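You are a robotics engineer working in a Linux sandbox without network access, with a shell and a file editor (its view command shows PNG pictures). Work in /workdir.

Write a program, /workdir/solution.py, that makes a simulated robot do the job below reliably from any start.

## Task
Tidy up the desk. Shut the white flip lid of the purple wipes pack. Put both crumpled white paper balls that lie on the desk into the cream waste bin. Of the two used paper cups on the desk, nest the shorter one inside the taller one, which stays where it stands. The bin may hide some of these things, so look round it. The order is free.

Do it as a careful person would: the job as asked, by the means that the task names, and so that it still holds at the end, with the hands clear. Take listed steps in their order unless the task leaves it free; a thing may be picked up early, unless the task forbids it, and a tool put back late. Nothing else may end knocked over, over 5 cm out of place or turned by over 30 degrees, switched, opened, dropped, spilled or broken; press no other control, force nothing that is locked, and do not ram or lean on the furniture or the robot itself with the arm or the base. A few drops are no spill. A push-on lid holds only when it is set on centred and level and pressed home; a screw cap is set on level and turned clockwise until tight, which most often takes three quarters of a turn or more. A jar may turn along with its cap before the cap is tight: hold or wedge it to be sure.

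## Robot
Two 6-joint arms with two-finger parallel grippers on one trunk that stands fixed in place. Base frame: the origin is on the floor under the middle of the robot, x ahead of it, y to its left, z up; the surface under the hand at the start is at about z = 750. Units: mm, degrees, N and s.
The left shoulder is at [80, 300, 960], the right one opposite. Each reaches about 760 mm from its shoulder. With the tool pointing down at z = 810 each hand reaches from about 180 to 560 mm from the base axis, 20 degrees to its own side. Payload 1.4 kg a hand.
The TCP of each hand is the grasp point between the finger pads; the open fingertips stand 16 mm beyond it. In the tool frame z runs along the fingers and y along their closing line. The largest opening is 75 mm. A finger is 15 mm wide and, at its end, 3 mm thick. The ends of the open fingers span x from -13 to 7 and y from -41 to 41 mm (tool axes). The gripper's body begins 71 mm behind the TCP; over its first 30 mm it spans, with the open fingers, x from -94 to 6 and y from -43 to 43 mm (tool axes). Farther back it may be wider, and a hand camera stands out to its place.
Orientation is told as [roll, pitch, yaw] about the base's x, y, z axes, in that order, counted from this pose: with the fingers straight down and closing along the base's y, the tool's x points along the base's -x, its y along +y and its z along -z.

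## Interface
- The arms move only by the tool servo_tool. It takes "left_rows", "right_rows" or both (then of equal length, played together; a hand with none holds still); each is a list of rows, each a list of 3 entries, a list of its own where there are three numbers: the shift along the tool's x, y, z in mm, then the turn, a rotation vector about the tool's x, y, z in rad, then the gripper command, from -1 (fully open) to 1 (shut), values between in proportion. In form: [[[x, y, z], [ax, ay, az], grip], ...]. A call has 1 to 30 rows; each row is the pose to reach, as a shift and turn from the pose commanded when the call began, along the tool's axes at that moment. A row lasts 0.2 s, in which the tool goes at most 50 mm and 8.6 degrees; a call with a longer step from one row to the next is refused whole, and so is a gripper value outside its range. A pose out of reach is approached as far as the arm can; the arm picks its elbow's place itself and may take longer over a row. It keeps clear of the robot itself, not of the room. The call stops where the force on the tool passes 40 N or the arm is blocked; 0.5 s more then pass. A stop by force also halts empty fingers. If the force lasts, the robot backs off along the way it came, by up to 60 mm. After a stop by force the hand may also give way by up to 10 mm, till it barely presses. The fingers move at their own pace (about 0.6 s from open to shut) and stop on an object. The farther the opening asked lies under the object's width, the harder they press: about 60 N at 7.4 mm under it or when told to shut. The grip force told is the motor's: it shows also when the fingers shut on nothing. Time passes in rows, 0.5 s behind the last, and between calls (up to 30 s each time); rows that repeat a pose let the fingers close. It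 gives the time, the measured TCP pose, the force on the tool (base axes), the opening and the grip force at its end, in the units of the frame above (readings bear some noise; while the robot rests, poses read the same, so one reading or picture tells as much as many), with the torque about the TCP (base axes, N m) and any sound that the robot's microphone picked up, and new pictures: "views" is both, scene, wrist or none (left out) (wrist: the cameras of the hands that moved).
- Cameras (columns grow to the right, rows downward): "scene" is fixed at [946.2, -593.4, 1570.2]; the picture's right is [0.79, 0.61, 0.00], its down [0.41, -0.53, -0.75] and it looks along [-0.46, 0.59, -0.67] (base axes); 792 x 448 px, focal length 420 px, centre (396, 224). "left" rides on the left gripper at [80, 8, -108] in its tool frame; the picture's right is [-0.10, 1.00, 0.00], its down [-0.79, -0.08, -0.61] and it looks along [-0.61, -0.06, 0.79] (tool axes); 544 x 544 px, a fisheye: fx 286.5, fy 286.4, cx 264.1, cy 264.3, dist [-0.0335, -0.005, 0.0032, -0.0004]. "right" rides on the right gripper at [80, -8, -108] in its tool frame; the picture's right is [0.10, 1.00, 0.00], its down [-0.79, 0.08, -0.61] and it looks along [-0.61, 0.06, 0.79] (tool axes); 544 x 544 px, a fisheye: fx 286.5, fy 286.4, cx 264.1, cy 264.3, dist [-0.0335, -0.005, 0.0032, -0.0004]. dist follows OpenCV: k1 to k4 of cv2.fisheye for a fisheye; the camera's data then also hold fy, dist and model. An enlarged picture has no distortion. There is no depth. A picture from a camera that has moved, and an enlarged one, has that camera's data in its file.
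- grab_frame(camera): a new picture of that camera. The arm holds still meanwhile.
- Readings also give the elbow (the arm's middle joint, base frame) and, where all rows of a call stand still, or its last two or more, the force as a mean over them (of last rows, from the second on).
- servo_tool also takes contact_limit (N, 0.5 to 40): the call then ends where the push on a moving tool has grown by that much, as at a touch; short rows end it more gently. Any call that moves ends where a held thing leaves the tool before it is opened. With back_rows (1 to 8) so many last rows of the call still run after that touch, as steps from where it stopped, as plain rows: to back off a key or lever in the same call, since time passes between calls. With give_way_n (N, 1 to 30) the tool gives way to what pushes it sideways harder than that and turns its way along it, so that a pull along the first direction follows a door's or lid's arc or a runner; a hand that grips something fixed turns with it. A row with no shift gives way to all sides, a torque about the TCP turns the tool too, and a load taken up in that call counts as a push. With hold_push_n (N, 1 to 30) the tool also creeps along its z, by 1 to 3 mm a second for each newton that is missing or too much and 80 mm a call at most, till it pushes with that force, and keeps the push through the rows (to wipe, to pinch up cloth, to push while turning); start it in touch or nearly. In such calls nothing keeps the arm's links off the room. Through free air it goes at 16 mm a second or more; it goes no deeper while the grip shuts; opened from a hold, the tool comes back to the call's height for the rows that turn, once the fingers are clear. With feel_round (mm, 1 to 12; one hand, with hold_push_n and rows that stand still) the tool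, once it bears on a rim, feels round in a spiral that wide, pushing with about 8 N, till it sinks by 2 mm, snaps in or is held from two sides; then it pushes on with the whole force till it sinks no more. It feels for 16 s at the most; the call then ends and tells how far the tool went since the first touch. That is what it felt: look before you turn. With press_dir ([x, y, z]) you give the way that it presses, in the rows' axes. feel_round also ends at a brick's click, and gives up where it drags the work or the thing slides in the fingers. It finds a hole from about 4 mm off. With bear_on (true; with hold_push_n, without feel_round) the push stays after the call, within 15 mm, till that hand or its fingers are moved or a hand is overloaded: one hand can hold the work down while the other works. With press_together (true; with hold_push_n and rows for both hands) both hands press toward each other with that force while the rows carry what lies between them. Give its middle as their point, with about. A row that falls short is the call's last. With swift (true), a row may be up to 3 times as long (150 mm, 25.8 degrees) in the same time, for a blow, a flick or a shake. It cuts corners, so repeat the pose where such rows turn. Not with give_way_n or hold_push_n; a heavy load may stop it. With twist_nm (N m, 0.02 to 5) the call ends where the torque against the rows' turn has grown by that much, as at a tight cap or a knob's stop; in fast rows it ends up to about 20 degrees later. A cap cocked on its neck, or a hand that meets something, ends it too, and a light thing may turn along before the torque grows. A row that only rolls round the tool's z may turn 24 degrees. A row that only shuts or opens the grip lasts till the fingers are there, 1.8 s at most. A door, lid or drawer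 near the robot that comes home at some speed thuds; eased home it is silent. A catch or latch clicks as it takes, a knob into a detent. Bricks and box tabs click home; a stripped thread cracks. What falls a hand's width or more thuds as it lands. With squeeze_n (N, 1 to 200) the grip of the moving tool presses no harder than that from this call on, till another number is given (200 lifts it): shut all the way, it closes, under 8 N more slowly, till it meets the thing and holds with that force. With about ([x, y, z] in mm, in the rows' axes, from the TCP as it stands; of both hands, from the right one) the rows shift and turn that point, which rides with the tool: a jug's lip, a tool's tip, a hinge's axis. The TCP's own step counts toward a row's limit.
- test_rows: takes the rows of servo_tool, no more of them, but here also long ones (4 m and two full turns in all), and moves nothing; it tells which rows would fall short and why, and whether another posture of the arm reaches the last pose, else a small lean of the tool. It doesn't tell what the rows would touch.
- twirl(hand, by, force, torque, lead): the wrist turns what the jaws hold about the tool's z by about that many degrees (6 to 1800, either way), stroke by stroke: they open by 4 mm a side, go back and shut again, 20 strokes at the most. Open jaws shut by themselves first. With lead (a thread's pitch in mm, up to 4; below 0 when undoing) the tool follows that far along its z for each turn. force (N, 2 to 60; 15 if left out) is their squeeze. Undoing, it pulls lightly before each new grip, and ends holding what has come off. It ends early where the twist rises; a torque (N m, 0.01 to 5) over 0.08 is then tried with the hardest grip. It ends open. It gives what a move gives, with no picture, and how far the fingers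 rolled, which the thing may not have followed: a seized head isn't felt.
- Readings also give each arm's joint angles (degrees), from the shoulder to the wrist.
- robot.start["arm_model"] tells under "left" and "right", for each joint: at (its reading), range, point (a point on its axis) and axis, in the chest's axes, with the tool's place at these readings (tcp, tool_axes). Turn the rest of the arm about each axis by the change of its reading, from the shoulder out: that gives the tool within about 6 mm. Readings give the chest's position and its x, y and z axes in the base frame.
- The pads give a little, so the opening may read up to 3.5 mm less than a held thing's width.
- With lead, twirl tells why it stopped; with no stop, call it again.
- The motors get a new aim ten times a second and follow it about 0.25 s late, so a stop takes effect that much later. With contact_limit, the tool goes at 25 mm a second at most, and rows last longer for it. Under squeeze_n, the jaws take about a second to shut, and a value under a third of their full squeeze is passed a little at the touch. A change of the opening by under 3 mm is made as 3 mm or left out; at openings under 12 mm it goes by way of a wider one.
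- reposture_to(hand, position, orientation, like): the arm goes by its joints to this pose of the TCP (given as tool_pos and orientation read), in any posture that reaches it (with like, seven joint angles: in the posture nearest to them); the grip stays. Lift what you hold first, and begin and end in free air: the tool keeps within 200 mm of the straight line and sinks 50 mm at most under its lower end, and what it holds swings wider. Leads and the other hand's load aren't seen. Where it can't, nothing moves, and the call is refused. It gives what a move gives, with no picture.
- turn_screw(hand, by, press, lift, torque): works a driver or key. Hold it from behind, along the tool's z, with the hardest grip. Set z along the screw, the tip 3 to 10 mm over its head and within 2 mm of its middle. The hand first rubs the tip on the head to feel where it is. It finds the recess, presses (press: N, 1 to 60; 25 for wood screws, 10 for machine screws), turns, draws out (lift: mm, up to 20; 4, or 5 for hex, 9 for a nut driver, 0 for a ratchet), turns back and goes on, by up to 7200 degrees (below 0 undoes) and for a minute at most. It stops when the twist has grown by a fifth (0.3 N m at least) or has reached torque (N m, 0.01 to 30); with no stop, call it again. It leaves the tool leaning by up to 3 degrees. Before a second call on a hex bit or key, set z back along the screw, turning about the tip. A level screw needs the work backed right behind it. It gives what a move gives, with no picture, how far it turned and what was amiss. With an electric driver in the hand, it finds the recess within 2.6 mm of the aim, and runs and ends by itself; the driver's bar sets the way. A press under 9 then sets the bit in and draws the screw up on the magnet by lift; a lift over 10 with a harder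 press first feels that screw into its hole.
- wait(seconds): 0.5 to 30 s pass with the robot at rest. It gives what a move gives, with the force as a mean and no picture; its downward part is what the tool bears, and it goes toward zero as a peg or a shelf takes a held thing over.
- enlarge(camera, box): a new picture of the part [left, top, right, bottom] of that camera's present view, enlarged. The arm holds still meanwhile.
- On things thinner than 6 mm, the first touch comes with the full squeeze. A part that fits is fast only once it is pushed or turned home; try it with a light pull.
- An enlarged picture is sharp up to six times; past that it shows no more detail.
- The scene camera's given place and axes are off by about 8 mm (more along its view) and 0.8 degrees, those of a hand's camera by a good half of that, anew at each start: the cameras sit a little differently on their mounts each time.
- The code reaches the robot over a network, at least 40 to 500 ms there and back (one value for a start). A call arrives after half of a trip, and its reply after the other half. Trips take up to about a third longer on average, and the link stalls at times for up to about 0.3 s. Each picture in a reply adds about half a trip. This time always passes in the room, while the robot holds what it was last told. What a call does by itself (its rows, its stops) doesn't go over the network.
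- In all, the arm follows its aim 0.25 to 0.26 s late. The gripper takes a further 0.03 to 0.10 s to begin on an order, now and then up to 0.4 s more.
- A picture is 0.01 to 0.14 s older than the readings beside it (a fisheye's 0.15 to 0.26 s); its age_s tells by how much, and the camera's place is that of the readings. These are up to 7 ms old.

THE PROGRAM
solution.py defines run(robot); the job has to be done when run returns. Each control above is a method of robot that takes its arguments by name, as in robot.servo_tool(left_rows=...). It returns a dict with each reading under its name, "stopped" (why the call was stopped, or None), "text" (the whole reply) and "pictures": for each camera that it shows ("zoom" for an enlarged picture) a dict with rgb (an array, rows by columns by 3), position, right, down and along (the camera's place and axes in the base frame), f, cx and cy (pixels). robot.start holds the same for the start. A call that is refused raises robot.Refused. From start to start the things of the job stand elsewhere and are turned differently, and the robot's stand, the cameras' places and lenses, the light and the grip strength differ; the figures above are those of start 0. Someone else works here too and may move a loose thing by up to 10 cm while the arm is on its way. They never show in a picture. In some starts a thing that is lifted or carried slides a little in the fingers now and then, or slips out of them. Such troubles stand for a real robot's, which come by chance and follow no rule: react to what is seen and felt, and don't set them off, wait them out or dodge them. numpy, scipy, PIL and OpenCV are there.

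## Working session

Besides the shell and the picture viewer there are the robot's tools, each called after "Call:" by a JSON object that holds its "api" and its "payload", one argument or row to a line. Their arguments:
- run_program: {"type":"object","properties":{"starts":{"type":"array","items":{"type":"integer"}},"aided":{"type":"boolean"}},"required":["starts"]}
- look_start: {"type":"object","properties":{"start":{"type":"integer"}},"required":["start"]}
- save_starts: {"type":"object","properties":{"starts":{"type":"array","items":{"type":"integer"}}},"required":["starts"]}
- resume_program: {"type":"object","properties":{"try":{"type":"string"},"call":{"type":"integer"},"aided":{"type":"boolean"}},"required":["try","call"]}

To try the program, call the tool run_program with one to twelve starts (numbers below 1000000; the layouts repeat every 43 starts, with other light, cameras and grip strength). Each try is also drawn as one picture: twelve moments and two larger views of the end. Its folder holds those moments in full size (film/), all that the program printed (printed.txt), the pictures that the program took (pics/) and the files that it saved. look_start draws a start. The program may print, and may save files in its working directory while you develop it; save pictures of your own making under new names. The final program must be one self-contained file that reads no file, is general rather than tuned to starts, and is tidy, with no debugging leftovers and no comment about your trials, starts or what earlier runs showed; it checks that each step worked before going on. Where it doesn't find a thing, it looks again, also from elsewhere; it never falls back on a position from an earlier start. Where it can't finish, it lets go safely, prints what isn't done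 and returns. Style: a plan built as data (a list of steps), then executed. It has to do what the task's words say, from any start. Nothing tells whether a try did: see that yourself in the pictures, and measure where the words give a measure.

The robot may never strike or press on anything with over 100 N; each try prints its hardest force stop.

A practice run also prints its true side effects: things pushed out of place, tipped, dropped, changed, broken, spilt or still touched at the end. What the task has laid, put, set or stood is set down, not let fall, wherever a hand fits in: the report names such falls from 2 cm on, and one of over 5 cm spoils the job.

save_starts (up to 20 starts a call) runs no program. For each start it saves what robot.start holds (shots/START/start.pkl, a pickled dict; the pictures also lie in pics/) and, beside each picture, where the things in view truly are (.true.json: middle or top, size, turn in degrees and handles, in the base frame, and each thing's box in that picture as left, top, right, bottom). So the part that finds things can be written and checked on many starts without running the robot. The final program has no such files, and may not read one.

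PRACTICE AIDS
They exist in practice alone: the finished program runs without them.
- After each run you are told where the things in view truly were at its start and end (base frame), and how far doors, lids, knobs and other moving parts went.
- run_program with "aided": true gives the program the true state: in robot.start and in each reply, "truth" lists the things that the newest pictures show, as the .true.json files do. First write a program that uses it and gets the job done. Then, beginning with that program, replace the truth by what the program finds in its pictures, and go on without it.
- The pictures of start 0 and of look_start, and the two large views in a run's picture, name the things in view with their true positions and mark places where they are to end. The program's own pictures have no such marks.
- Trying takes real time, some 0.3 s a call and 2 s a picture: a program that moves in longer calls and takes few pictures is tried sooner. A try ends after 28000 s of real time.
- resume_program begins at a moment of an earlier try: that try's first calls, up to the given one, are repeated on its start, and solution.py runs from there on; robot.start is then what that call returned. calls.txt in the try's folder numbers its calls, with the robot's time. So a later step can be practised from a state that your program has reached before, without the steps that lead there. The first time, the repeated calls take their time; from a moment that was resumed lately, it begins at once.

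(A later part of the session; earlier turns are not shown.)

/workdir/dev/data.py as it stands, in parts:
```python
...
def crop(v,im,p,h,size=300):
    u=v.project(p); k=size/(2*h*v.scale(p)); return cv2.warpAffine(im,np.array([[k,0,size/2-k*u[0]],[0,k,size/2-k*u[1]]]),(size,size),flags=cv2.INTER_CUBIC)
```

```bash
cd /workdir; sed -n 1380,1840p solution.py
```

```text
        arm.move(arm.line(ball_grip(ball, axes, grip.depth - short), axes), pace=9, within=2.5)
    arm.grip(0, rows=8, squeeze_n=BALL_SQUEEZE)
    arm.load = ball
    arm.move(arm.line(ball_grip(ball, axes, grip.depth - RUN_UP)), pace=10, within=8)
    check_hold(arm)


def check_hold(arm):
    arm.grip(0, rows=2)
    if arm.width < 6:
        arm.held = None
        raise Failed(f"the {arm.side} fingers are empty")


def plan_drop(desk, arm):
    """TCP places over the bin and in its mouth, and the tool's axes."""
    yaw, tilt, aside, sunk = grid(span(90, 10), np.arange(5, 65, 5), [0, 25, 50], [-10, 10, 30]).T
    axes, toward = attitude(yaw, tilt), bearing(desk.bin.foot - arm.base)
    inside = desk.bin.foot - aside[:, None] * heading(toward) + (BIN.height - sunk)[:, None] * UP
    above = inside + (sunk + 65)[:, None] * UP
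    rating = desk.room(arm, opening=OPEN).rate(axes, inside, above)
    best = np.argmax(np.minimum(rating, 28) + 0.12 * sunk - 0.1 * aside - 0.1 * tilt - 0.03 * np.abs(yaw - toward))
    if rating[best] < 10:
        raise Failed("the bin is out of reach")
    return above[best], inside[best], axes[best]


def drop_ball(desk, arm):
    for _ in range(3):
        above, inside, axes = plan_drop(desk, arm)
        desk.room(arm).go(above, axes, within=8)
        planned, desk.bin = desk.bin, desk.find_again(arm, desk.bin)
        if norm(desk.bin.foot - planned.foot) < 10:
            break
    else:
        raise Failed("the bin does not stay in its place")
    check_hold(arm)
    arm.move(arm.line(inside, axes), pace=12, within=8)
    arm.held = None
    arm.grip(OPEN, rows=6)
    desk.binned += 1
    arm.move(arm.line(above, axes), within=10)


def ball_touch(ball, axes):
    """The TCP that lays the fingertips on the ball's top, denting it a little."""
    return ball.middle + 13 * UP - axes @ FINGERTIP


def ball_prospects(desk, arm, ball, way):
    """For each length that the ball can roll that way, the room that a grip on it would then have."""
    for length in (40, 80, 120):
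        there = ball.middle + length * way
        if any(thing.gap(there) < min(thing.gap(ball.middle), ball.radius + 12) for thing in desk.things(ball)):
            return
        yield length, next(ball_grips(desk, arm, ball, length * way)).room


def ball_strokes(desk, arm, ball):
    """Strokes of the shut fingers over the ball that roll it toward a place with room for a grip.

    A ball yields away from the fingertips, so these best come down behind its top."""
    axes = attitude(*grid(span(48, 3), np.arange(45, 85, 3), span(90, 15)).T)
    room, inward, touch = desk.room(arm, ball, opening=0), bearing(arm.base - ball.middle), ball_touch(ball, axes)
    for way in heading(span(100, 20) + inward):
        prospects = [comfort(then) - 0.05 * length for length, then in ball_prospects(desk, arm, ball, way) if then >= 8]
        for behind in (14, 7, 0, -9) if prospects else ():
            start, end = touch - behind * unit(way + heading(inward)), touch + STROKE * way
            rating = room.rate(axes, start, start + STROKE_LIFT * UP, (start + end) / 2, end)
            best = np.argmax(comfort(rating) - 2 * np.abs(axes[:, 2, 1]))
            places = [start[best] + STROKE_LIFT * UP, start[best], end[best], end[best] + 45 * UP]
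            yield Stroke(comfort(rating[best]) + max(prospects) + 0.3 * behind, rating[best], arm, ball, axes[best], places)


def make_stroke(desk, stroke):
    """Take the shut fingers through the stroke's places, then see where everything is."""
    arm, axes, desk.surveyed = stroke.arm, stroke.axes, False
    desk.tried.append(stroke.thing)
    arm.grip(0, rows=6, squeeze_n=15)
    desk.room(arm).go(stroke.places[0], axes)
    desk.look(arm)
    if stroke.thing is desk.bin:
        if norm(desk.find_again(arm, desk.bin).foot - desk.bin.foot) > 8:
            raise Failed("the bin has moved")
        desk.shoved = True
    for place, within in zip(stroke.places, (2.5, 2.5, 8 if stroke.thing is desk.bin else 60, 8)):
        arm.move(arm.line(place, axes), pace=6, within=within)
    desk.survey()


def for_each_ball(desk, ways):
    return [way for ball in desk.balls for arm in desk.arms for way in ways(desk, arm, ball)]


def free_ball(desk, least_room):
    """Where the fingers cannot get round a ball, roll it into the open, stroke by stroke."""
    for _ in range(7):
        if any(grip.room >= least_room for grip in for_each_ball(desk, ball_grips)):
            return
        strokes = [stroke for stroke in for_each_ball(desk, ball_strokes) if stroke.room >= least_room]
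        if not strokes:
            return
        make_stroke(desk, max(strokes, key=lambda stroke: stroke.score))


def bin_ball(desk, least_room):
    if desk.nested or least_room < AMPLE_ROOM:  # else the short cup, which is still to go, may be all that is in the way
        free_ball(desk, least_room)
    if not desk.balls:
        raise Failed("a paper ball is not to be found")
    grip = best_grip(for_each_ball(desk, ball_grips), least_room, "a paper ball")
    desk.surveyed = False
    grip = approach_ball(desk, grip, least_room)
    with handling(desk, grip, ball_grip(grip.thing, grip.axes, grip.depth), -RUN_UP * grip.axes[:, 2]):
        pick_ball(grip)
        drop_ball(desk, grip.arm)
    desk.balls.remove(grip.thing)


@contextmanager
def handling(desk, grip, place, lift):
    """If the step fails with its thing still in the hand, set that down where it was taken, or else where it is."""
    arm, desk.surveyed = grip.arm, False
    desk.tried.append(grip.thing)
    try:
        yield
    except Exception:
        if arm.held:
            check_hold(arm)
            try:
                desk.room(arm).go(place + lift, grip.axes)
            except Failed:
                place = np.r_[arm.posture().tcp[:2], place[2]]
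            arm.play(arm.line(place), pace=5, contact_limit=20)
            let_go(arm, grip.axes[:, 2] if isinstance(arm.held, Ball) else heading(bearing(grip.axes[:, 2])))
        raise


def let_go(arm, approach):
    """Open the fingers, and draw them back the way they came."""
    arm.held = None
    arm.grip(OPEN, rows=6)
    arm.move(arm.line(arm.posture().tcp - 55 * approach), pace=6, within=8)


# ---------------------------------------------------------------- nesting the cups

CUP_SQUEEZE = 3.5
SEAT = 12.0  # how high the fingertips are over the tall cup's rim when they let go
HOVER, NESTED_DEPTH = 20.0, 52.0  # how high the short cup's foot is over that rim at first, and how far it goes in at most
SHOVE, SHOVE_GAP, SHOVE_HEIGHT = 30.0, 28.0, 55.0  # how far the bin may be slid, from how far off, and at what height


def cup_grip(cup, axes, depth):
    """The TCP that puts the fingertips just past the cup's axis, that far under its rim."""
    return cup.foot + UP * (cup.cone.height - depth) + heading(bearing(axes[..., 2])) - axes @ FINGERTIP


def rate_placing(room, axes, place, hover):
    """For each tool attitude, the room at the tall cup, and the twist about that cup that suits the hover over it.

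    place gives the TCP for tool attitudes and a height of the fingertips over the rim."""
    seat, twists = place(axes, SEAT), span(8, 4)
    seated = room.rate(axes, seat, seat - 55 * heading(bearing(axes[..., 2])))
    hovering = np.array([room.rate(twisted, place(twisted, hover)) for twisted in rot(2, twists)[:, None] @ axes])
    choice = np.argmax(comfort(hovering) - 0.3 * np.abs(twists)[:, None], 0)
    return np.minimum(seated, hovering[choice, np.arange(len(axes))]), twists[choice]


def lean_cost(lean):
    """The room that has to be gained to make it worth leaning the held cup so far."""
    return 0.45 * np.abs(lean) + 0.06 * lean ** 2


def cup_grips(desk, arm):
    """Grips on the short cup from the side, so tilted that the hand also reaches the tall cup with it.

    There the cup may lean a little, which puts its foot ahead of the fingertips or behind them."""
    yaws, tilts, leans = span(85, 2.5), np.arange(46, 89, 2), span(14, 3.5)
    yaw, tilt, lean = grid(yaws, tilts, leans).T
    ahead = 40 * np.sin(np.radians(lean))[:, None] * heading(yaw)
    placing, _ = rate_placing(desk.room(arm, desk.short, desk.tall, opening=OPEN), attitude(yaw, tilt + lean),
                              lambda turned, height: cup_grip(desk.tall, turned, -height) - ahead, SEAT + 70)
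    placing = placing.reshape(len(yaws), len(tilts), -1).max(0)
    choice = np.argmax(comfort(placing) - lean_cost(leans), 1)
    placing, lean = np.tile(placing[np.arange(len(tilts)), choice], len(yaws)), np.tile(leans[choice], len(yaws))
    yaw, tilt = grid(yaws, tilts).T
    axes, back = attitude(yaw, tilt), heading(yaw)
    for depth in (38, 33, 28, 22):
        grip = cup_grip(desk.short, axes, depth)
        picking = desk.room(arm, desk.short, opening=OPEN).rate(axes, grip, grip - 65 * back, grip + UP * 40)
        room = np.minimum(picking, placing)
        awry = lean_cost(lean) + 0.03 * np.abs(yaw - bearing(desk.short.foot - arm.base)) + 0.06 * np.abs(tilt - 66)
        score = comfort(room) + 0.1 * np.minimum(picking, 30) + 0.2 * depth - awry
        best = score.argmax()
        yield Grip(score[best], room[best], arm, desk.short, axes[best], depth)


def all_cup_grips(desk):
    if not (desk.short and desk.tall):
        raise Failed("a cup is not to be found")
    return [grip for arm in desk.arms for grip in cup_grips(desk, arm)]


def bin_shoves(desk):
    """Strokes low on the bin's wall that slide it a little out of the way to the cups."""
    axes = attitude(*grid(span(85, 5), np.arange(35, 85, 5)).T)
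    for way in heading(np.arange(0, 360, 22.5)):
        after = copy(desk)
        after.bin = Vessel(BIN, desk.bin.foot + SHOVE * way)
        if min(after.bin.gap(thing.outline()).min() for thing in desk.things(desk.bin)) < 10:
            continue
        wall = desk.bin.foot + SHOVE_HEIGHT * UP - way * np.interp(SHOVE_HEIGHT, [0, BIN.height], [BIN.foot, BIN.wall])
        touch = wall - axes @ [0, 0, 16]
        places = np.array([touch + length * way for length in (-SHOVE_GAP, 0, SHOVE, SHOVE - SHOVE_GAP)])
        for arm in desk.arms:
            rating = np.min([desk.room(arm, opening=0).rate(axes, places[0]), after.room(arm, opening=0).rate(axes, places[3]),
                             desk.room(arm, desk.bin, opening=0).rate(axes, places[2])], 0)
            best = np.argmax(rating + 3 * axes[..., 2] @ way)
            if rating[best] >= SHOVE_GAP - 9:  # the fingertips meet the bin before any other part does
                then = max(grip.room for grip in all_cup_grips(after))
                yield Stroke(then, then, arm, desk.bin, axes[best], places[:, best])


def sight_cup(view, cup, doubt):
    """A standing cup as a hand's camera shows it from near by; None where it is no longer there."""
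    rough, _ = fit_vessel(view, cup, [doubt, doubt, 4, 0, 0])
    seen, share = fit_vessel(view, rough, [4, 4, 4, 1, 1], search=False)
    return Vessel(cup.cone, seen.middle - UP * cup.cone.height / 2) if share > 0.62 else None


def fit_held(view, cup, width):
    """Fit a held cup, which the fingers squeeze to an oval of their width.

    Most likely it sits as before; the farther it would have slid or swung, the less credit a fit gets."""
    fits, pads = [], cup.place(UP * 65)
    shifted = [(slide, swing, 1, -0.1) for slide, swing in grid([0, 20, -15], [0, 12, -12])[1:]]
    for slide, swing, doubt, credit in [(0, 0, 0.25, 0.1), (0, 0, 1, 0), *shifted]:
        swung = turn(swing * cup.lean[:, 1])
        guess = cup.moved(pads - swung @ pads - slide * UP, swung)
        for squash in 1 - width / 70 + np.array([-0.03, 0, 0.03]):
            guess.oval = (1 + squash / 2.5, 1 - squash, 1)
            seen, share = fit_vessel(view, guess, doubt * np.array([6, 3, 12, 3, 8]))
            fits.append((seen, share + credit))
        if max(share for _, share in fits) > 0.85:
            break
    return max(fits, key=lambda fit: fit[1])


def sight_held(arm):
    """See how the cup sits in the fingers."""
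    check_hold(arm)
    view, cup = arm.view(), arm.load
    seen, share = fit_held(view, cup, arm.width)
    if share > 0.6:
        arm.load = seen


def pick_cup(desk, grip):
    arm, axes, cup = grip.arm, grip.axes, grip.thing
    yaw = bearing(axes[:, 2])
    arm.grip(OPEN)
    desk.room(arm).go(cup_grip(cup, axes, grip.depth - 5) - 65 * heading(yaw), axes)
    desk.look(arm)
    for short, doubt in ((36, 14), (14, 6), (0, 5)):
        cup = sight_cup(arm.view(), cup, doubt)
        if not cup:
            raise Failed("the short cup is not where it was")
        arm.move(arm.line(cup_grip(cup, axes, grip.depth) - short * heading(yaw), axes), pace=7, within=2.5)
    cup = sight_cup(arm.view(), cup, 5) or cup
    off = (cup_grip(cup, axes, grip.depth) - arm.posture().tcp) @ rot(2, yaw)
    arm.grip(0, rows=8, squeeze_n=CUP_SQUEEZE)
    arm.load = Vessel(cup.cone, cup.foot - off[1] * heading(yaw + 90), rot(2, yaw))
    arm.move(arm.line(arm.posture().tcp + UP * 30), pace=8, within=8)
    sight_held(arm)


def over_tall(tall, held, axes, height):
    """The TCP that puts the held cup on the tall one's axis, with the fingertips that high over its rim."""
    tip, inside = axes @ FINGERTIP, axes @ held.place(UP * 20)
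    return np.concatenate([tall.foot[:2] - inside[..., :2], tall.foot[2] + tall.cone.height + height - tip[..., 2:]], -1)


def hanging(held):
    """How far the held cup's foot is under the fingertips."""
    return held.local(FINGERTIP)[2]


def plan_hover(desk, arm):
    """Tool axes with which the held cup hangs upright, or nearly, over the tall one and can go down into it."""
    upright = turn(np.degrees(np.cross(arm.load.lean[:, 2], UP))) @ arm.posture().axes
    yaw, lean = grid(span(85, 2.5), span(14, 1)).T
    axes = rot(2, yaw) @ rot(1, lean) @ rot(2, -bearing(upright[:, 2])) @ upright
    rating, twist = rate_placing(desk.room(arm, desk.tall, opening=OPEN), axes,
                                 partial(over_tall, desk.tall, arm.held), hanging(arm.held) + HOVER)
    awry = 0.7 * np.abs(lean) + 0.1 * np.abs(twist) + 0.03 * np.abs(yaw - bearing(desk.tall.foot - arm.base))
    best = np.argmax(comfort(rating) - awry)
    if rating[best] < -3:
        raise Failed("the tall cup is out of reach")
    return rot(2, twist[best]) @ axes[best]


def hover_cup(desk, arm):
    """Bring the held cup over the tall one.  Gives that as the hand sees it, and the tool's axes."""
    for leeway in (4, 8, 12, 16):
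        axes, before = plan_hover(desk, arm), arm.held
        desk.room(arm).go(over_tall(desk.tall, arm.held, axes, hanging(arm.held) + HOVER), axes, within=6)
        sight_held(arm)
        tall = sight_cup(arm.view().without([arm.load]), desk.tall, 16)
        if not tall:
            desk.tall = desk.find_again(arm, desk.tall)
        elif norm(turn_of(before.lean.T @ arm.held.lean)) < leeway:
            return tall, axes
    raise Failed("the cups do not keep their places")


def sink_cup(desk, arm, tall, axes):
    """Lower the held cup into the tall one, with a look before each stage, and let go."""
    room, twists, foot = desk.room(arm, desk.tall, opening=OPEN), span(10, 1), hanging(arm.held)
    seat = max(SEAT, foot - NESTED_DEPTH)
    for height in (foot + 6, foot - 12, (foot - 12 + seat) / 2, seat):
        twisted = rot(2, twists) @ axes
        rating = room.rate(twisted, over_tall(tall, arm.held, twisted, height))
        axes = twisted[np.argmax(comfort(rating) - 0.3 * np.abs(twists))]
        arm.move(arm.line(over_tall(tall, arm.held, axes, height), axes), pace=5, within=3.5)
        tall = sight_cup(arm.view().without([arm.load]), tall, 6) or tall
    let_go(arm, heading(bearing(axes[:, 2])))
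    return tall


def sight_stack(view, tall):
    """The nested cups, where a hand's camera shows the short cup's rim over the tall one's; else None."""
    tall = sight_cup(view, tall, 14) or tall
    inner, share = fit_vessel(view.without([tall], 1), Vessel(SHORT_CUP, tall.foot + 43 * UP), [4, 4, 9, 1, 1])
    height = inner.foot[2] - tall.foot[2] + SHORT_CUP.height
    return Vessel(min(STACKS, key=lambda cone: abs(cone.height - height)), tall.foot) if share > 0.68 else None


def nest_cups(desk, least_room):
    grips = all_cup_grips(desk)
    if max(grip.room for grip in grips) < least_room < AMPLE_ROOM and not desk.shoved:
        make_stroke(desk, best_grip(bin_shoves(desk), least_room, "the cups"))
        grips = all_cup_grips(desk)
    grip = best_grip(grips, least_room, "the cups")
    with handling(desk, grip, cup_grip(grip.thing, grip.axes, grip.depth), 30 * UP):
        pick_cup(desk, grip)
        tall = sink_cup(desk, grip.arm, *hover_cup(desk, grip.arm))
    stack = sight_stack(grip.arm.view(), tall)
    desk.short, desk.tall, desk.let_in, desk.nested = None, stack or Vessel(STACKS[-1], tall.foot), True, bool(stack)
    desk.survey()
    if not desk.nested:
        raise Failed("the short cup does not sit in the tall one")


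# ---------------------------------------------------------------- shutting the lid

# The way of the fingertips, from the hinge: across the pack and up.  It starts behind the lid and ends on it.
LID_SWEEP = np.array([[0, 46, 47], [0, -4, 42], [0, -36, 34], [0, -43, 14], [0, -43, 3]], float)
LID_PRESSES = (14, 26, 40, 55, 70, 85)  # how far the hand is aimed into the lid, in turn, till the catch clicks


def lid_sweep(pack, axes):
    return [pack.place(Pack.HINGE + point) - axes @ [3, 0, 16] for point in LID_SWEEP]


def lid_grips(desk, arm):
    pack = desk.pack
    yaw, tilt = grid(span(60, 5), np.arange(10, 60, 2.5)).T
    axes = attitude(yaw, tilt)
    sweep = lid_sweep(pack, axes)
    rating = desk.room(arm, pack, opening=0).rate(axes, *sweep, sweep[-1] - 30 * UP, off_lid(sweep[-1], axes))
    rating = np.minimum(rating, desk.room(arm, opening=0).rate(axes, sweep[0], lid_lookout(pack, axes)))
    score = np.minimum(rating, 25) - 0.1 * tilt - 6 * np.abs(np.sin(np.radians(yaw - pack.yaw)))
    best = score.argmax()
    yield Grip(score[best], rating[best], arm, pack, axes[best], 0)


def lid_lookout(pack, axes):
    return lid_sweep(pack, axes)[0] + 55 * heading(pack.yaw + 90) - 25 * axes[..., 2]


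def off_lid(touch, axes):
    return touch + 30 * (UP - axes[..., 2])


def press_lid(arm, touch, axes):
    """Press straight down on the lid, ever harder, till its catch clicks.  The soft arm gives way up and ahead."""
    give = UP + 0.5 * axes[:, 2] * [1, 1, 0]
    for depth in LID_PRESSES:
        aim = touch - depth * give
        reply = arm.play([arm.solve(aim, axes)[0]], pace=3, contact_limit=25)
        if "click" in reply["text"]:
            return True
        lag = arm.posture().tcp - aim
        give = np.r_[(lag[:2] / max(lag[2], depth)).clip(-0.7, 0.7), 1]
    return False


def shut_lid(desk, least_room):
    if not desk.pack:
        raise Failed("the wipes pack is not to be found")
    grip = best_grip([grip for arm in desk.arms for grip in lid_grips(desk, arm)], least_room, "the wipes pack")
    arm, axes, pack, desk.surveyed = grip.arm, grip.axes, grip.thing, False
    desk.tried.append(pack)
    arm.grip(0, rows=6, squeeze_n=15)
    desk.room(arm).go(lid_lookout(pack, axes), axes)
    view = desk.look(arm)
    pack = sight_pack(view, pack)
    if not pack:
        raise Failed("the wipes pack is not where it was")
    *swing, touch = lid_sweep(pack, axes)
    for place in swing:
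        arm.move(arm.line(place, axes), pace=8, within=5)
    desk.pack = Pack(pack.foot, pack.yaw, lid_open=False)
    desk.clicked = press_lid(arm, touch, axes)
    arm.move(arm.line(off_lid(touch, axes), axes), pace=10, within=10)
    if not desk.clicked:
        raise Failed("the lid's catch did not click")


# ---------------------------------------------------------------- the job

Step = namedtuple("Step", "what act done")
PLAN = [
    Step("put a paper ball into the bin", bin_ball, lambda desk: desk.binned >= 1),
    Step("put the other paper ball into the bin", bin_ball, lambda desk: desk.binned >= 2),
    Step("shut the lid of the wipes pack", shut_lid, lambda desk: desk.clicked),
    Step("nest the short cup in the tall one", nest_cups, lambda desk: desk.nested),
]
# The plan is gone through once for each of these.  A step that has less room than this waits for a later round.
ROUNDS = (AMPLE_ROOM, AMPLE_ROOM, 8, 8, 4, 4, 1, 1, 1)


def attempt(what, action, *arguments):
    """Do one thing; tell whether it went well."""
    try:
        action(*arguments)
    except Exception as trouble:
        print(f"Could not {what} this time: {trouble}.")
        return False
    return True


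def take_stock(desk):
    """Unless nothing has been touched since the last time, draw the hands back and look over the desk."""
    return desk.surveyed or attempt("look over the desk", desk.survey)


def run(robot):
    desk = Desk(robot)
    for least_room in ROUNDS:
        for step in PLAN:
            if take_stock(desk) and not step.done(desk):
                attempt(step.what, step.act, desk, least_room)
    take_stock(desk)
    left = [step.what for step in PLAN if not step.done(desk)]
    print("Not done: " + "; ".join(left) + "." if left else "The desk is tidy.")
```

Call:
{"api": "run_program", "payload": {
  "starts": [421027,430015,439003,448041,457029,466017,475005,484036],
  "aided": false
}}

```text
start 421027: the program ran to its end; ended at 208 s after 129 calls; force stops 0; side effects: none; picture: runs/065_start421027/film.png
truly, at the start (base frame, mm): wipes lid middle [660.0, 204.0, 845.0], turned to 100.0 degrees (shut 0.0, open 150.0); paper ball middle [722.0, -298.0, 773.0]; waste bin middle [445.0, -60.0, 878.0], turned 1.0 degrees; paper ball middle [487.0, 205.0, 768.0]; used paper cup middle [468.0, -278.0, 799.0], turned 88.0 degrees; tall used paper cup middle [661.0, -128.0, 808.0], turned 96.0 degrees; wet wipe middle [660.0, 170.0, 799.0], its own corners [[592.0, 132.0, 798.0], [593.0, 203.0, 802.0], [728.0, 203.0, 802.0], [727.0, 132.0, 798.0]], 36% lying open; wet wipes pack middle [660.0, 170.0, 781.0], turned -90.0 degrees; charging plug middle [665.0, -469.0, 754.0], turned 90.0 degrees
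truly, at the end (base frame, mm): wipes lid middle [665.0, 168.0, 816.0], turned to -0.0 degrees (shut 0.0, open 150.0); waste bin middle [445.0, -60.0, 878.0], turned 1.0 degrees; used paper cup middle [661.0, -128.0, 849.0], turned 108.0 degrees; tall used paper cup middle [661.0, -128.0, 808.0], turned 95.0 degrees
truly, parts that move: wipes lid turns from 0 (shut) to 150 (open) degrees: 100 at the start, -0 to 100 on the way, -0 at the end; small notebook cover turns from 0 (shut) to 175 (open) degrees: -0 at the start, -0 to -0 on the way, -0 at the end; earbud case lid turns from 0 (shut) to 105 (open) degrees: -0 at the start, -0 to -0 on the way, -0 at the end; second shift key slides from 0 (shut) to 1 (open) mm: -0 at the start, -0 to -0 on the way, -0 at the end; enter key slides from 0 (shut) to 1 (open) mm: -0 at the start, -0 to -0 on the way, -0 at the end; click pad slides from 0 (shut) to 1 (open) mm: -0 at the start, -0 to -0 on the way, -0 at the end; shift key slides from 0 (shut) to 1 (open) mm: -0 at the start, -0 to -0 on the way, -0 at the end; ctrl key slides from 0 (shut) to 1 (open) mm: -0 at the start, -0 to -0 on the way, -0 at the end
The desk is tidy.

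start 430015: the program ran to its end; ended at 203 s after 135 calls; force stops 0; side effects: none; picture: runs/065_start430015/film.png
truly, at the start (base frame, mm): wipes lid middle [610.0, 254.0, 845.0], turned to 100.0 degrees (shut 0.0, open 150.0); paper ball middle [672.0, -248.0, 773.0]; waste bin middle [487.0, -13.0, 878.0], turned -91.0 degrees; paper ball middle [437.0, 255.0, 768.0]; used paper cup middle [453.0, -311.0, 799.0], turned 117.0 degrees; tall used paper cup middle [775.0, -236.0, 808.0], turned 68.0 degrees; wet wipe middle [610.0, 220.0, 799.0], its own corners [[542.0, 182.0, 798.0], [543.0, 253.0, 802.0], [678.0, 253.0, 802.0], [677.0, 182.0, 798.0]], 36% lying open; wet wipes pack middle [610.0, 220.0, 781.0], turned -90.0 degrees; charging plug middle [615.0, -419.0, 754.0], turned 90.0 degrees; drinking bottle middle [805.0, -335.0, 845.0], turned -90.0 degrees; bottle cap middle [805.0, -337.0, 940.0], turned -90.0 degrees; earbud case lid middle [814.0, 230.0, 771.0], turned to -0.0 degrees (shut 0.0, open 105.0); small notebook cover middle [813.0, 383.0, 754.0], turned to -0.0 degrees (shut 0.0, open 175.0)
truly, at the end (base frame, mm): wipes lid middle [610.0, 219.0, 816.0], turned to -0.0 degrees (shut 0.0, open 150.0); waste bin middle [487.0, -13.0, 878.0], turned -91.0 degrees; used paper cup middle [776.0, -237.0, 842.0], turned 161.0 degrees; tall used paper cup middle [777.0, -237.0, 808.0], turned 71.0 degrees; charging plug middle [615.0, -419.0, 754.0], turned 90.0 degrees; wet wipe middle [610.0, 220.0, 799.0], its own corners [[543.0, 182.0, 798.0], [543.0, 253.0, 802.0], [678.0, 253.0, 802.0], [678.0, 182.0, 798.0]], 36% lying open; wet wipes pack middle [610.0, 220.0, 781.0], turned -90.0 degrees
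truly, parts that move: wipes lid turns from 0 (shut) to 150 (open) degrees: 100 at the start, -0 to 100 on the way, -0 at the end; earbud case lid turns from 0 (shut) to 105 (open) degrees: -0 at the start, -0 to -0 on the way, -0 at the end; small notebook cover turns from 0 (shut) to 175 (open) degrees: -0 at the start, -0 to -0 on the way, -0 at the end; ctrl key slides from 0 (shut) to 1 (open) mm: -0 at the start, -0 to -0 on the way, -0 at the end; fn key slides from 0 (shut) to 1 (open) mm: -0 at the start, -0 to -0 on the way, -0 at the end; shift key slides from 0 (shut) to 1 (open) mm: -0 at the start, -0 to -0 on the way, -0 at the end; lock key slides from 0 (shut) to 1 (open) mm: -0 at the start, -0 to -0 on the way, -0 at the end; forward arrow key slides from 0 (shut) to 1 (open) mm: -0 at the start, -0 to -0 on the way, -0 at the end
The desk is tidy.

start 439003: the program ran to its end; ended at 233 s after 140 calls; force stops 0; side effects: none; picture: runs/065_start439003/film.png
truly, at the start (base frame, mm): wipes lid middle [660.0, 204.0, 845.0], turned to 100.0 degrees (shut 0.0, open 150.0); paper ball middle [722.0, -298.0, 773.0]; waste bin middle [480.0, -50.0, 878.0], turned -90.0 degrees; paper ball middle [487.0, 205.0, 768.0]; used paper cup middle [488.0, -231.0, 799.0], turned -18.0 degrees; tall used paper cup middle [701.0, -155.0, 808.0], turned 53.0 degrees; wet wipe middle [660.0, 170.0, 799.0], its own corners [[592.0, 132.0, 798.0], [593.0, 203.0, 802.0], [728.0, 203.0, 802.0], [727.0, 132.0, 798.0]], 36% lying open; binned tissue middle [475.0, -35.0, 765.0], its own corners [[433.0, 0.0, 795.0], [396.0, -88.0, 760.0], [518.0, -54.0, 786.0], [542.0, 19.0, 754.0]], 72% lying open; wet wipes pack middle [660.0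, 170.0, 781.0], turned -90.0 degrees; charging plug middle [665.0, -469.0, 754.0], turned 90.0 degrees
truly, at the end (base frame, mm): wipes lid middle [665.0, 167.0, 816.0], turned to -0.0 degrees (shut 0.0, open 150.0); paper ball middle [504.0, -9.0, 778.0]; waste bin middle [480.0, -50.0, 878.0], turned -90.0 degrees; paper ball middle [438.0, -85.0, 774.0]; used paper cup middle [699.0, -154.0, 843.0], turned -17.0 degrees; tall used paper cup middle [699.0, -154.0, 808.0], turned 51.0 degrees
truly, parts that move: wipes lid turns from 0 (shut) to 150 (open) degrees: 100 at the start, -0 to 100 on the way, -0 at the end; small notebook cover turns from 0 (shut) to 175 (open) degrees: -0 at the start, -0 to -0 on the way, -0 at the end; earbud case lid turns from 0 (shut) to 105 (open) degrees: -0 at the start, -0 to -0 on the way, -0 at the end; ctrl key slides from 0 (shut) to 1 (open) mm: -0 at the start, -0 to -0 on the way, -0 at the end; forward arrow key slides from 0 (shut) to 1 (open) mm: -0 at the start, -0 to -0 on the way, -0 at the end; down arrow key slides from 0 (shut) to 1 (open) mm: -0 at the start, -0 to -0 on the way, -0 at the end; up arrow key slides from 0 (shut) to 1 (open) mm: -0 at the start, -0 to -0 on the way, -0 at the end; second shift key slides from 0 (shut) to 1 (open) mm: -0 at the start, -0 to -0 on the way, -0 at the end
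The desk is tidy.

start 448041: the program ran to its end; ended at 220 s after 141 calls; force stops 0; side effects: none; picture: runs/065_start448041/film.png
truly, at the start (base frame, mm): wipes lid middle [610.0, 204.0, 845.0], turned to 100.0 degrees (shut 0.0, open 150.0); paper ball middle [672.0, -298.0, 773.0]; waste bin middle [483.0, -31.0, 878.0], turned -173.0 degrees; paper ball middle [437.0, 205.0, 768.0]; used paper cup middle [389.0, -223.0, 799.0], turned 104.0 degrees; tall used paper cup middle [670.0, -200.0, 808.0], turned -90.0 degrees; wet wipe middle [610.0, 170.0, 799.0], its own corners [[542.0, 132.0, 798.0], [543.0, 203.0, 802.0], [678.0, 203.0, 802.0], [677.0, 132.0, 798.0]], 36% lying open; wet wipes pack middle [610.0, 170.0, 781.0], turned -90.0 degrees; charging plug middle [615.0, -469.0, 754.0], turned 90.0 degrees; binned tissue middle [498.0, -24.0, 765.0], its own corners [[527.0, 21.0, 795.0], [435.0, 48.0, 760.0], [484.0, -69.0, 786.0], [559.0, -84.0, 754.0]], 72% lying open; drinking bottle middle [805.0, -385.0, 845.0], turned -90.0 degrees; bottle cap middle [805.0, -387.0, 940.0], turned -90.0 degrees; small notebook cover middle [813.0, 333.0, 754.0], turned to -0.0 degrees (shut 0.0, open 175.0); small notebook middle [813.0, 333.0, 752.0], turned 39.0 degrees; earbud case lid middle [814.0, 180.0, 771.0], turned to -0.0 degrees (shut 0.0, open 105.0)
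truly, at the end (base frame, mm): wipes lid middle [610.0, 169.0, 816.0], turned to -0.0 degrees (shut 0.0, open 150.0); paper ball middle [444.0, -9.0, 783.0]; waste bin middle [483.0, -31.0, 878.0], turned -173.0 degrees; used paper cup middle [670.0, -200.0, 843.0], turned 68.0 degrees; tall used paper cup middle [670.0, -200.0, 808.0], turned -90.0 degrees; charging plug middle [615.0, -469.0, 754.0], turned 90.0 degrees; wet wipe middle [610.0, 170.0, 799.0], its own corners [[543.0, 132.0, 798.0], [543.0, 203.0, 802.0], [678.0, 203.0, 802.0], [678.0, 132.0, 798.0]], 36% lying open
truly, parts that move: wipes lid turns from 0 (shut) to 150 (open) degrees: 100 at the start, -0 to 100 on the way, -0 at the end; small notebook cover turns from 0 (shut) to 175 (open) degrees: -0 at the start, -0 to -0 on the way, -0 at the end; earbud case lid turns from 0 (shut) to 105 (open) degrees: -0 at the start, -0 to -0 on the way, -0 at the end; ctrl key slides from 0 (shut) to 1 (open) mm: -0 at the start, -0 to -0 on the way, -0 at the end; fn key slides from 0 (shut) to 1 (open) mm: -0 at the start, -0 to -0 on the way, -0 at the end; shift key slides from 0 (shut) to 1 (open) mm: -0 at the start, -0 to -0 on the way, -0 at the end; forward arrow key slides from 0 (shut) to 1 (open) mm: -0 at the start, -0 to -0 on the way, -0 at the end; down arrow key slides from 0 (shut) to 1 (open) mm: -0 at the start, -0 to -0 on the way, -0 at the end
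The desk is tidy.

start 457029: the program ran to its end; ended at 207 s after 143 calls; force stops 0; side effects: none; picture: runs/065_start457029/film.png
truly, at the start (base frame, mm): wipes lid middle [660.0, 254.0, 845.0], turned to 100.0 degrees (shut 0.0, open 150.0); paper ball middle [722.0, -248.0, 773.0]; waste bin middle [444.0, 18.0, 878.0], turned 3.0 degrees; paper ball middle [487.0, 255.0, 768.0]; used paper cup middle [543.0, -285.0, 799.0], turned -108.0 degrees; tall used paper cup middle [671.0, -51.0, 808.0], turned -36.0 degrees; wet wipe middle [660.0, 220.0, 799.0], its own corners [[592.0, 182.0, 798.0], [593.0, 253.0, 802.0], [728.0, 253.0, 802.0], [727.0, 182.0, 798.0]], 36% lying open; wet wipes pack middle [660.0, 220.0, 781.0], turned -90.0 degrees
truly, at the end (base frame, mm): wipes lid middle [664.0, 218.0, 816.0], turned to -0.0 degrees (shut 0.0, open 150.0); waste bin middle [444.0, 18.0, 878.0], turned 3.0 degrees; used paper cup middle [669.0, -49.0, 842.0], turned -59.0 degrees; tall used paper cup middle [669.0, -49.0, 808.0], turned -36.0 degrees
truly, parts that move: wipes lid turns from 0 (shut) to 150 (open) degrees: 100 at the start, -0 to 100 on the way, -0 at the end; small notebook cover turns from 0 (shut) to 175 (open) degrees: -0 at the start, -0 to -0 on the way, -0 at the end; earbud case lid turns from 0 (shut) to 105 (open) degrees: -0 at the start, -0 to -0 on the way, -0 at the end; ctrl key slides from 0 (shut) to 1 (open) mm: -0 at the start, -0 to -0 on the way, -0 at the end; fn key slides from 0 (shut) to 1 (open) mm: -0 at the start, -0 to -0 on the way, -0 at the end; shift key slides from 0 (shut) to 1 (open) mm: -0 at the start, -0 to -0 on the way, -0 at the end; lock key slides from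 0 (shut) to 1 (open) mm: -0 at the start, -0 to -0 on the way, -0 at the end; forward arrow key slides from 0 (shut) to 1 (open) mm: -0 at the start, -0 to -0 on the way, -0 at the end
The desk is tidy.

start 466017: the program ran to its end; ended at 211 s after 140 calls; force stops 0; side effects: none; picture: runs/065_start466017/film.png
truly, at the start (base frame, mm): wipes lid middle [660.0, 204.0, 845.0], turned to 100.0 degrees (shut 0.0, open 150.0); paper ball middle [722.0, -298.0, 773.0]; waste bin middle [464.0, -60.0, 878.0], turned -162.0 degrees; paper ball middle [487.0, 205.0, 768.0]; used paper cup middle [496.0, -407.0, 799.0], turned 36.0 degrees; tall used paper cup middle [704.0, -175.0, 808.0], turned 59.0 degrees; wet wipe middle [660.0, 170.0, 799.0], its own corners [[592.0, 132.0, 798.0], [593.0, 203.0, 802.0], [728.0, 203.0, 802.0], [727.0, 132.0, 798.0]], 36% lying open; wet wipes pack middle [660.0, 170.0, 781.0], turned -90.0 degrees
truly, at the end (base frame, mm): wipes lid middle [662.0, 169.0, 816.0], turned to -0.0 degrees (shut 0.0, open 150.0); waste bin middle [464.0, -60.0, 878.0], turned -162.0 degrees; used paper cup middle [704.0, -175.0, 843.0], turned 103.0 degrees; tall used paper cup middle [704.0, -175.0, 808.0], turned 58.0 degrees
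truly, parts that move: wipes lid turns from 0 (shut) to 150 (open) degrees: 100 at the start, -0 to 100 on the way, -0 at the end; small notebook cover turns from 0 (shut) to 175 (open) degrees: -0 at the start, -0 to -0 on the way, -0 at the end; earbud case lid turns from 0 (shut) to 105 (open) degrees: -0 at the start, -0 to -0 on the way, -0 at the end; ctrl key slides from 0 (shut) to 1 (open) mm: -0 at the start, -0 to -0 on the way, -0 at the end; forward arrow key slides from 0 (shut) to 1 (open) mm: -0 at the start, -0 to -0 on the way, -0 at the end; down arrow key slides from 0 (shut) to 1 (open) mm: -0 at the start, -0 to -0 on the way, -0 at the end; end key slides from 0 (shut) to 1 (open) mm: -0 at the start, -0 to -0 on the way, -0 at the end; up arrow key slides from 0 (shut) to 1 (open) mm: -0 at the start, -0 to -0 on the way, -0 at the end
The desk is tidy.

start 475005: the program ran to its end; ended at 229 s after 136 calls; force stops 0; side effects: none; picture: runs/065_start475005/film.png
truly, at the start (base frame, mm): wipes lid middle [610.0, 204.0, 845.0], turned to 100.0 degrees (shut 0.0, open 150.0); paper ball middle [672.0, -298.0, 773.0]; waste bin middle [444.0, -42.0, 878.0], turned -95.0 degrees; paper ball middle [437.0, 205.0, 768.0]; used paper cup middle [359.0, -340.0, 799.0], turned -137.0 degrees; tall used paper cup middle [631.0, -98.0, 808.0], turned -76.0 degrees; wet wipe middle [610.0, 170.0, 799.0], its own corners [[542.0, 132.0, 798.0], [543.0, 203.0, 802.0], [678.0, 203.0, 802.0], [677.0, 132.0, 798.0]], 36% lying open; wet wipes pack middle [610.0, 170.0, 781.0], turned -90.0 degrees; charging plug middle [615.0, -469.0, 754.0], turned 90.0 degrees; bottle cap middle [805.0, -387.0, 940.0], turned -90.0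 degrees; small notebook cover middle [813.0, 333.0, 754.0], turned to -0.0 degrees (shut 0.0, open 175.0); small notebook middle [813.0, 333.0, 752.0], turned 39.0 degrees; earbud case lid middle [814.0, 180.0, 771.0], turned to -0.0 degrees (shut 0.0, open 105.0)
truly, at the end (base frame, mm): wipes lid middle [610.0, 169.0, 816.0], turned to -0.0 degrees (shut 0.0, open 150.0); waste bin middle [444.0, -42.0, 878.0], turned -95.0 degrees; used paper cup middle [632.0, -98.0, 843.0], turned -9.0 degrees; tall used paper cup middle [632.0, -98.0, 808.0], turned -76.0 degrees
truly, parts that move: wipes lid turns from 0 (shut) to 150 (open) degrees: 100 at the start, -0 to 100 on the way, -0 at the end; small notebook cover turns from 0 (shut) to 175 (open) degrees: -0 at the start, -0 to -0 on the way, -0 at the end; earbud case lid turns from 0 (shut) to 105 (open) degrees: -0 at the start, -0 to -0 on the way, -0 at the end; ctrl key slides from 0 (shut) to 1 (open) mm: -0 at the start, -0 to -0 on the way, -0 at the end; fn key slides from 0 (shut) to 1 (open) mm: -0 at the start, -0 to -0 on the way, -0 at the end; shift key slides from 0 (shut) to 1 (open) mm: -0 at the start, -0 to -0 on the way, -0 at the end; second shift key slides from 0 (shut) to 1 (open) mm: -0 at the start, -0 to -0 on the way, -0 at the end; back arrow key slides from 0 (shut) to 1 (open) mm: -0 at the start, -0 to -0 on the way, -0 at the end
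The desk is tidy.

start 484036: the program ran to its end; ended at 225 s after 139 calls; force stops 0; side effects: none; picture: runs/065_start484036/film.png
truly, at the start (base frame, mm): wipes lid middle [660.0, 204.0, 845.0], turned to 100.0 degrees (shut 0.0, open 150.0); paper ball middle [722.0, -298.0, 773.0]; waste bin middle [515.0, -24.0, 878.0], turned -88.0 degrees; paper ball middle [487.0, 205.0, 768.0]; used paper cup middle [543.0, -283.0, 799.0], turned -99.0 degrees; tall used paper cup middle [705.0, -106.0, 808.0], turned 163.0 degrees; wet wipe middle [660.0, 170.0, 799.0], its own corners [[592.0, 132.0, 798.0], [593.0, 203.0, 802.0], [728.0, 203.0, 802.0], [727.0, 132.0, 798.0]], 36% lying open; wet wipes pack middle [660.0, 170.0, 781.0], turned -90.0 degrees; charging plug middle [665.0, -469.0, 754.0], turned 90.0 degrees
truly, at the end (base frame, mm): wipes lid middle [666.0, 167.0, 816.0], turned to -0.0 degrees (shut 0.0, open 150.0); waste bin middle [515.0, -24.0, 878.0], turned -88.0 degrees; used paper cup middle [704.0, -106.0, 843.0], turned -42.0 degrees; tall used paper cup middle [704.0, -106.0, 808.0], turned 161.0 degrees
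truly, parts that move: wipes lid turns from 0 (shut) to 150 (open) degrees: 100 at the start, -0 to 100 on the way, -0 at the end; small notebook cover turns from 0 (shut) to 175 (open) degrees: -0 at the start, -0 to -0 on the way, -0 at the end; earbud case lid turns from 0 (shut) to 105 (open) degrees: -0 at the start, -0 to -0 on the way, -0 at the end; ctrl key slides from 0 (shut) to 1 (open) mm: -0 at the start, -0 to -0 on the way, -0 at the end; fn key slides from 0 (shut) to 1 (open) mm: -0 at the start, -0 to -0 on the way, -0 at the end; shift key slides from 0 (shut) to 1 (open) mm: -0 at the start, -0 to -0 on the way, -0 at the end; forward arrow key slides from 0 (shut) to 1 (open) mm: -0 at the start, -0 to -0 on the way, -0 at the end; down arrow key slides from 0 (shut) to 1 (open) mm: -0 at the start, -0 to -0 on the way, -0 at the end
The desk is tidy.
```

View /workdir/runs/065_start421027/film.png

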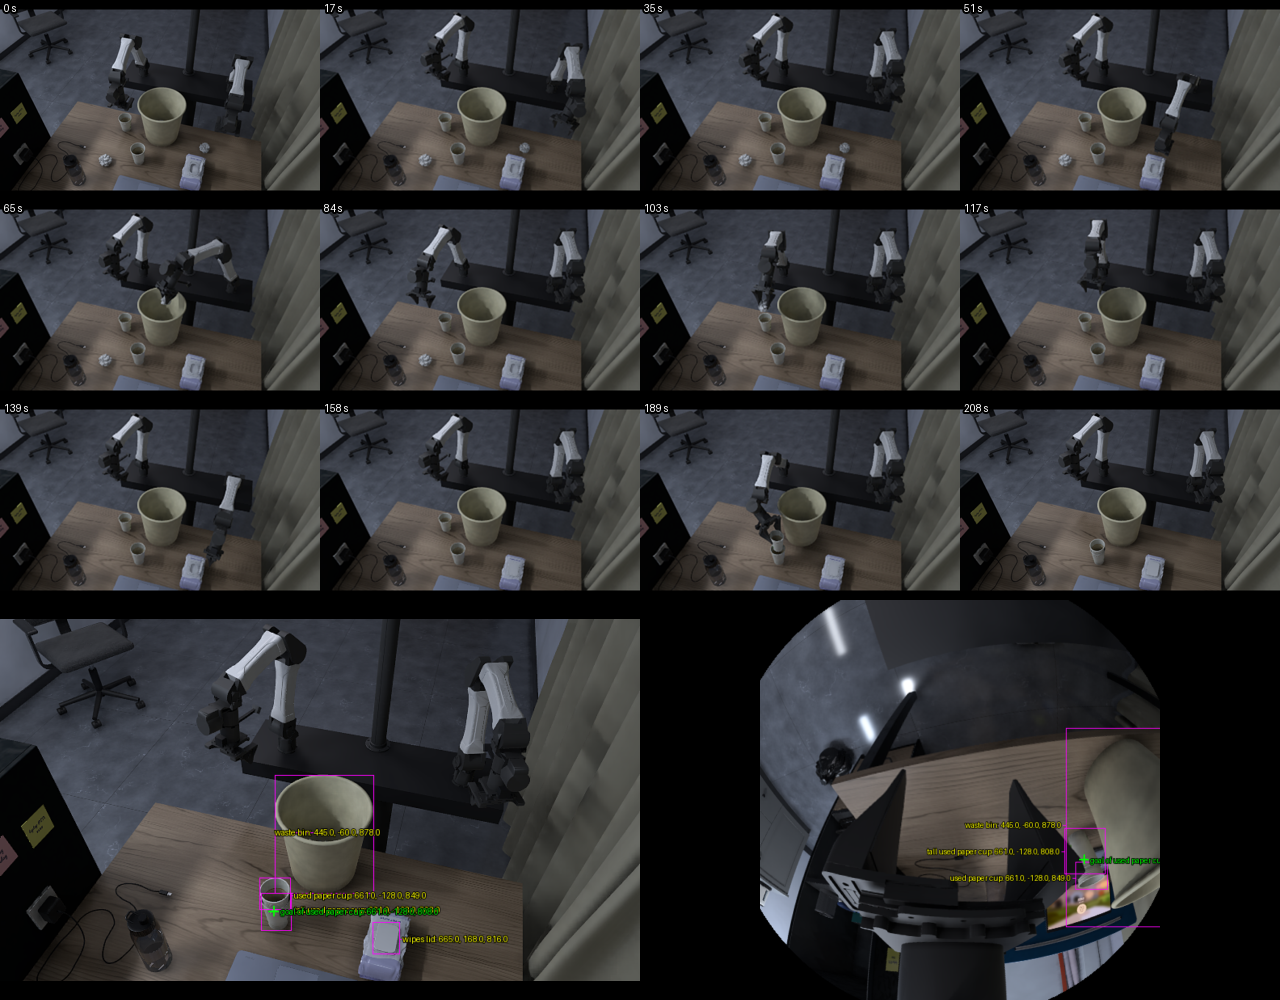

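```bash
cd /workdir/runs; ls 065_start421027 065_start421027/film; ls 065_start421027/pics | wc -l; for d in 065_*; do echo $d; cat $d/printed.txt; done
```

```text
065_start421027:
calls.txt
film
film.png
pics
printed.txt
solution.py

065_start421027/film:
00_0s.png
01_17s.png
02_35s.png
03_51s.png
04_65s.png
05_84s.png
06_103s.png
07_117s.png
08_139s.png
09_158s.png
10_189s.png
11_208s.png
126
065_start421027
The desk is tidy.
065_start430015
The desk is tidy.
065_start439003
The desk is tidy.
065_start448041
The desk is tidy.
065_start457029
The desk is tidy.
065_start466017
The desk is tidy.
065_start475005
The desk is tidy.
065_start484036
The desk is tidy.
```

```bash
cd /workdir; grep -rhi "goal" shots/*/pics/*.true.json start0/pics/*.json 2>/dev/null | head -5; ls runs/065_start421027/pics | tail -30; python3 - <<'E'
from PIL import Image
im=Image.open('/workdir/runs/065_start421027/film.png'); print(im.size)
im.crop((200,860,560,960)).resize((1440,400),Image.LANCZOS).save('/workdir/dev/a.png')
E
```

```text
123_right.json
123_right.png
128_right.json
128_right.png
132_right.json
132_right.png
133_right.json
133_right.png
135_right.json
135_right.png
138_right.json
138_right.png
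140_right.json
140_right.png
142_right.json
142_right.png
146_right.json
146_right.png
148_zoom.json
148_zoom.png
149_zoom.json
149_zoom.png
150_zoom.json
150_zoom.png
151_zoom.json
151_zoom.png
152_zoom.json
152_zoom.png
153_zoom.json
153_zoom.png
(1280, 1000)
```

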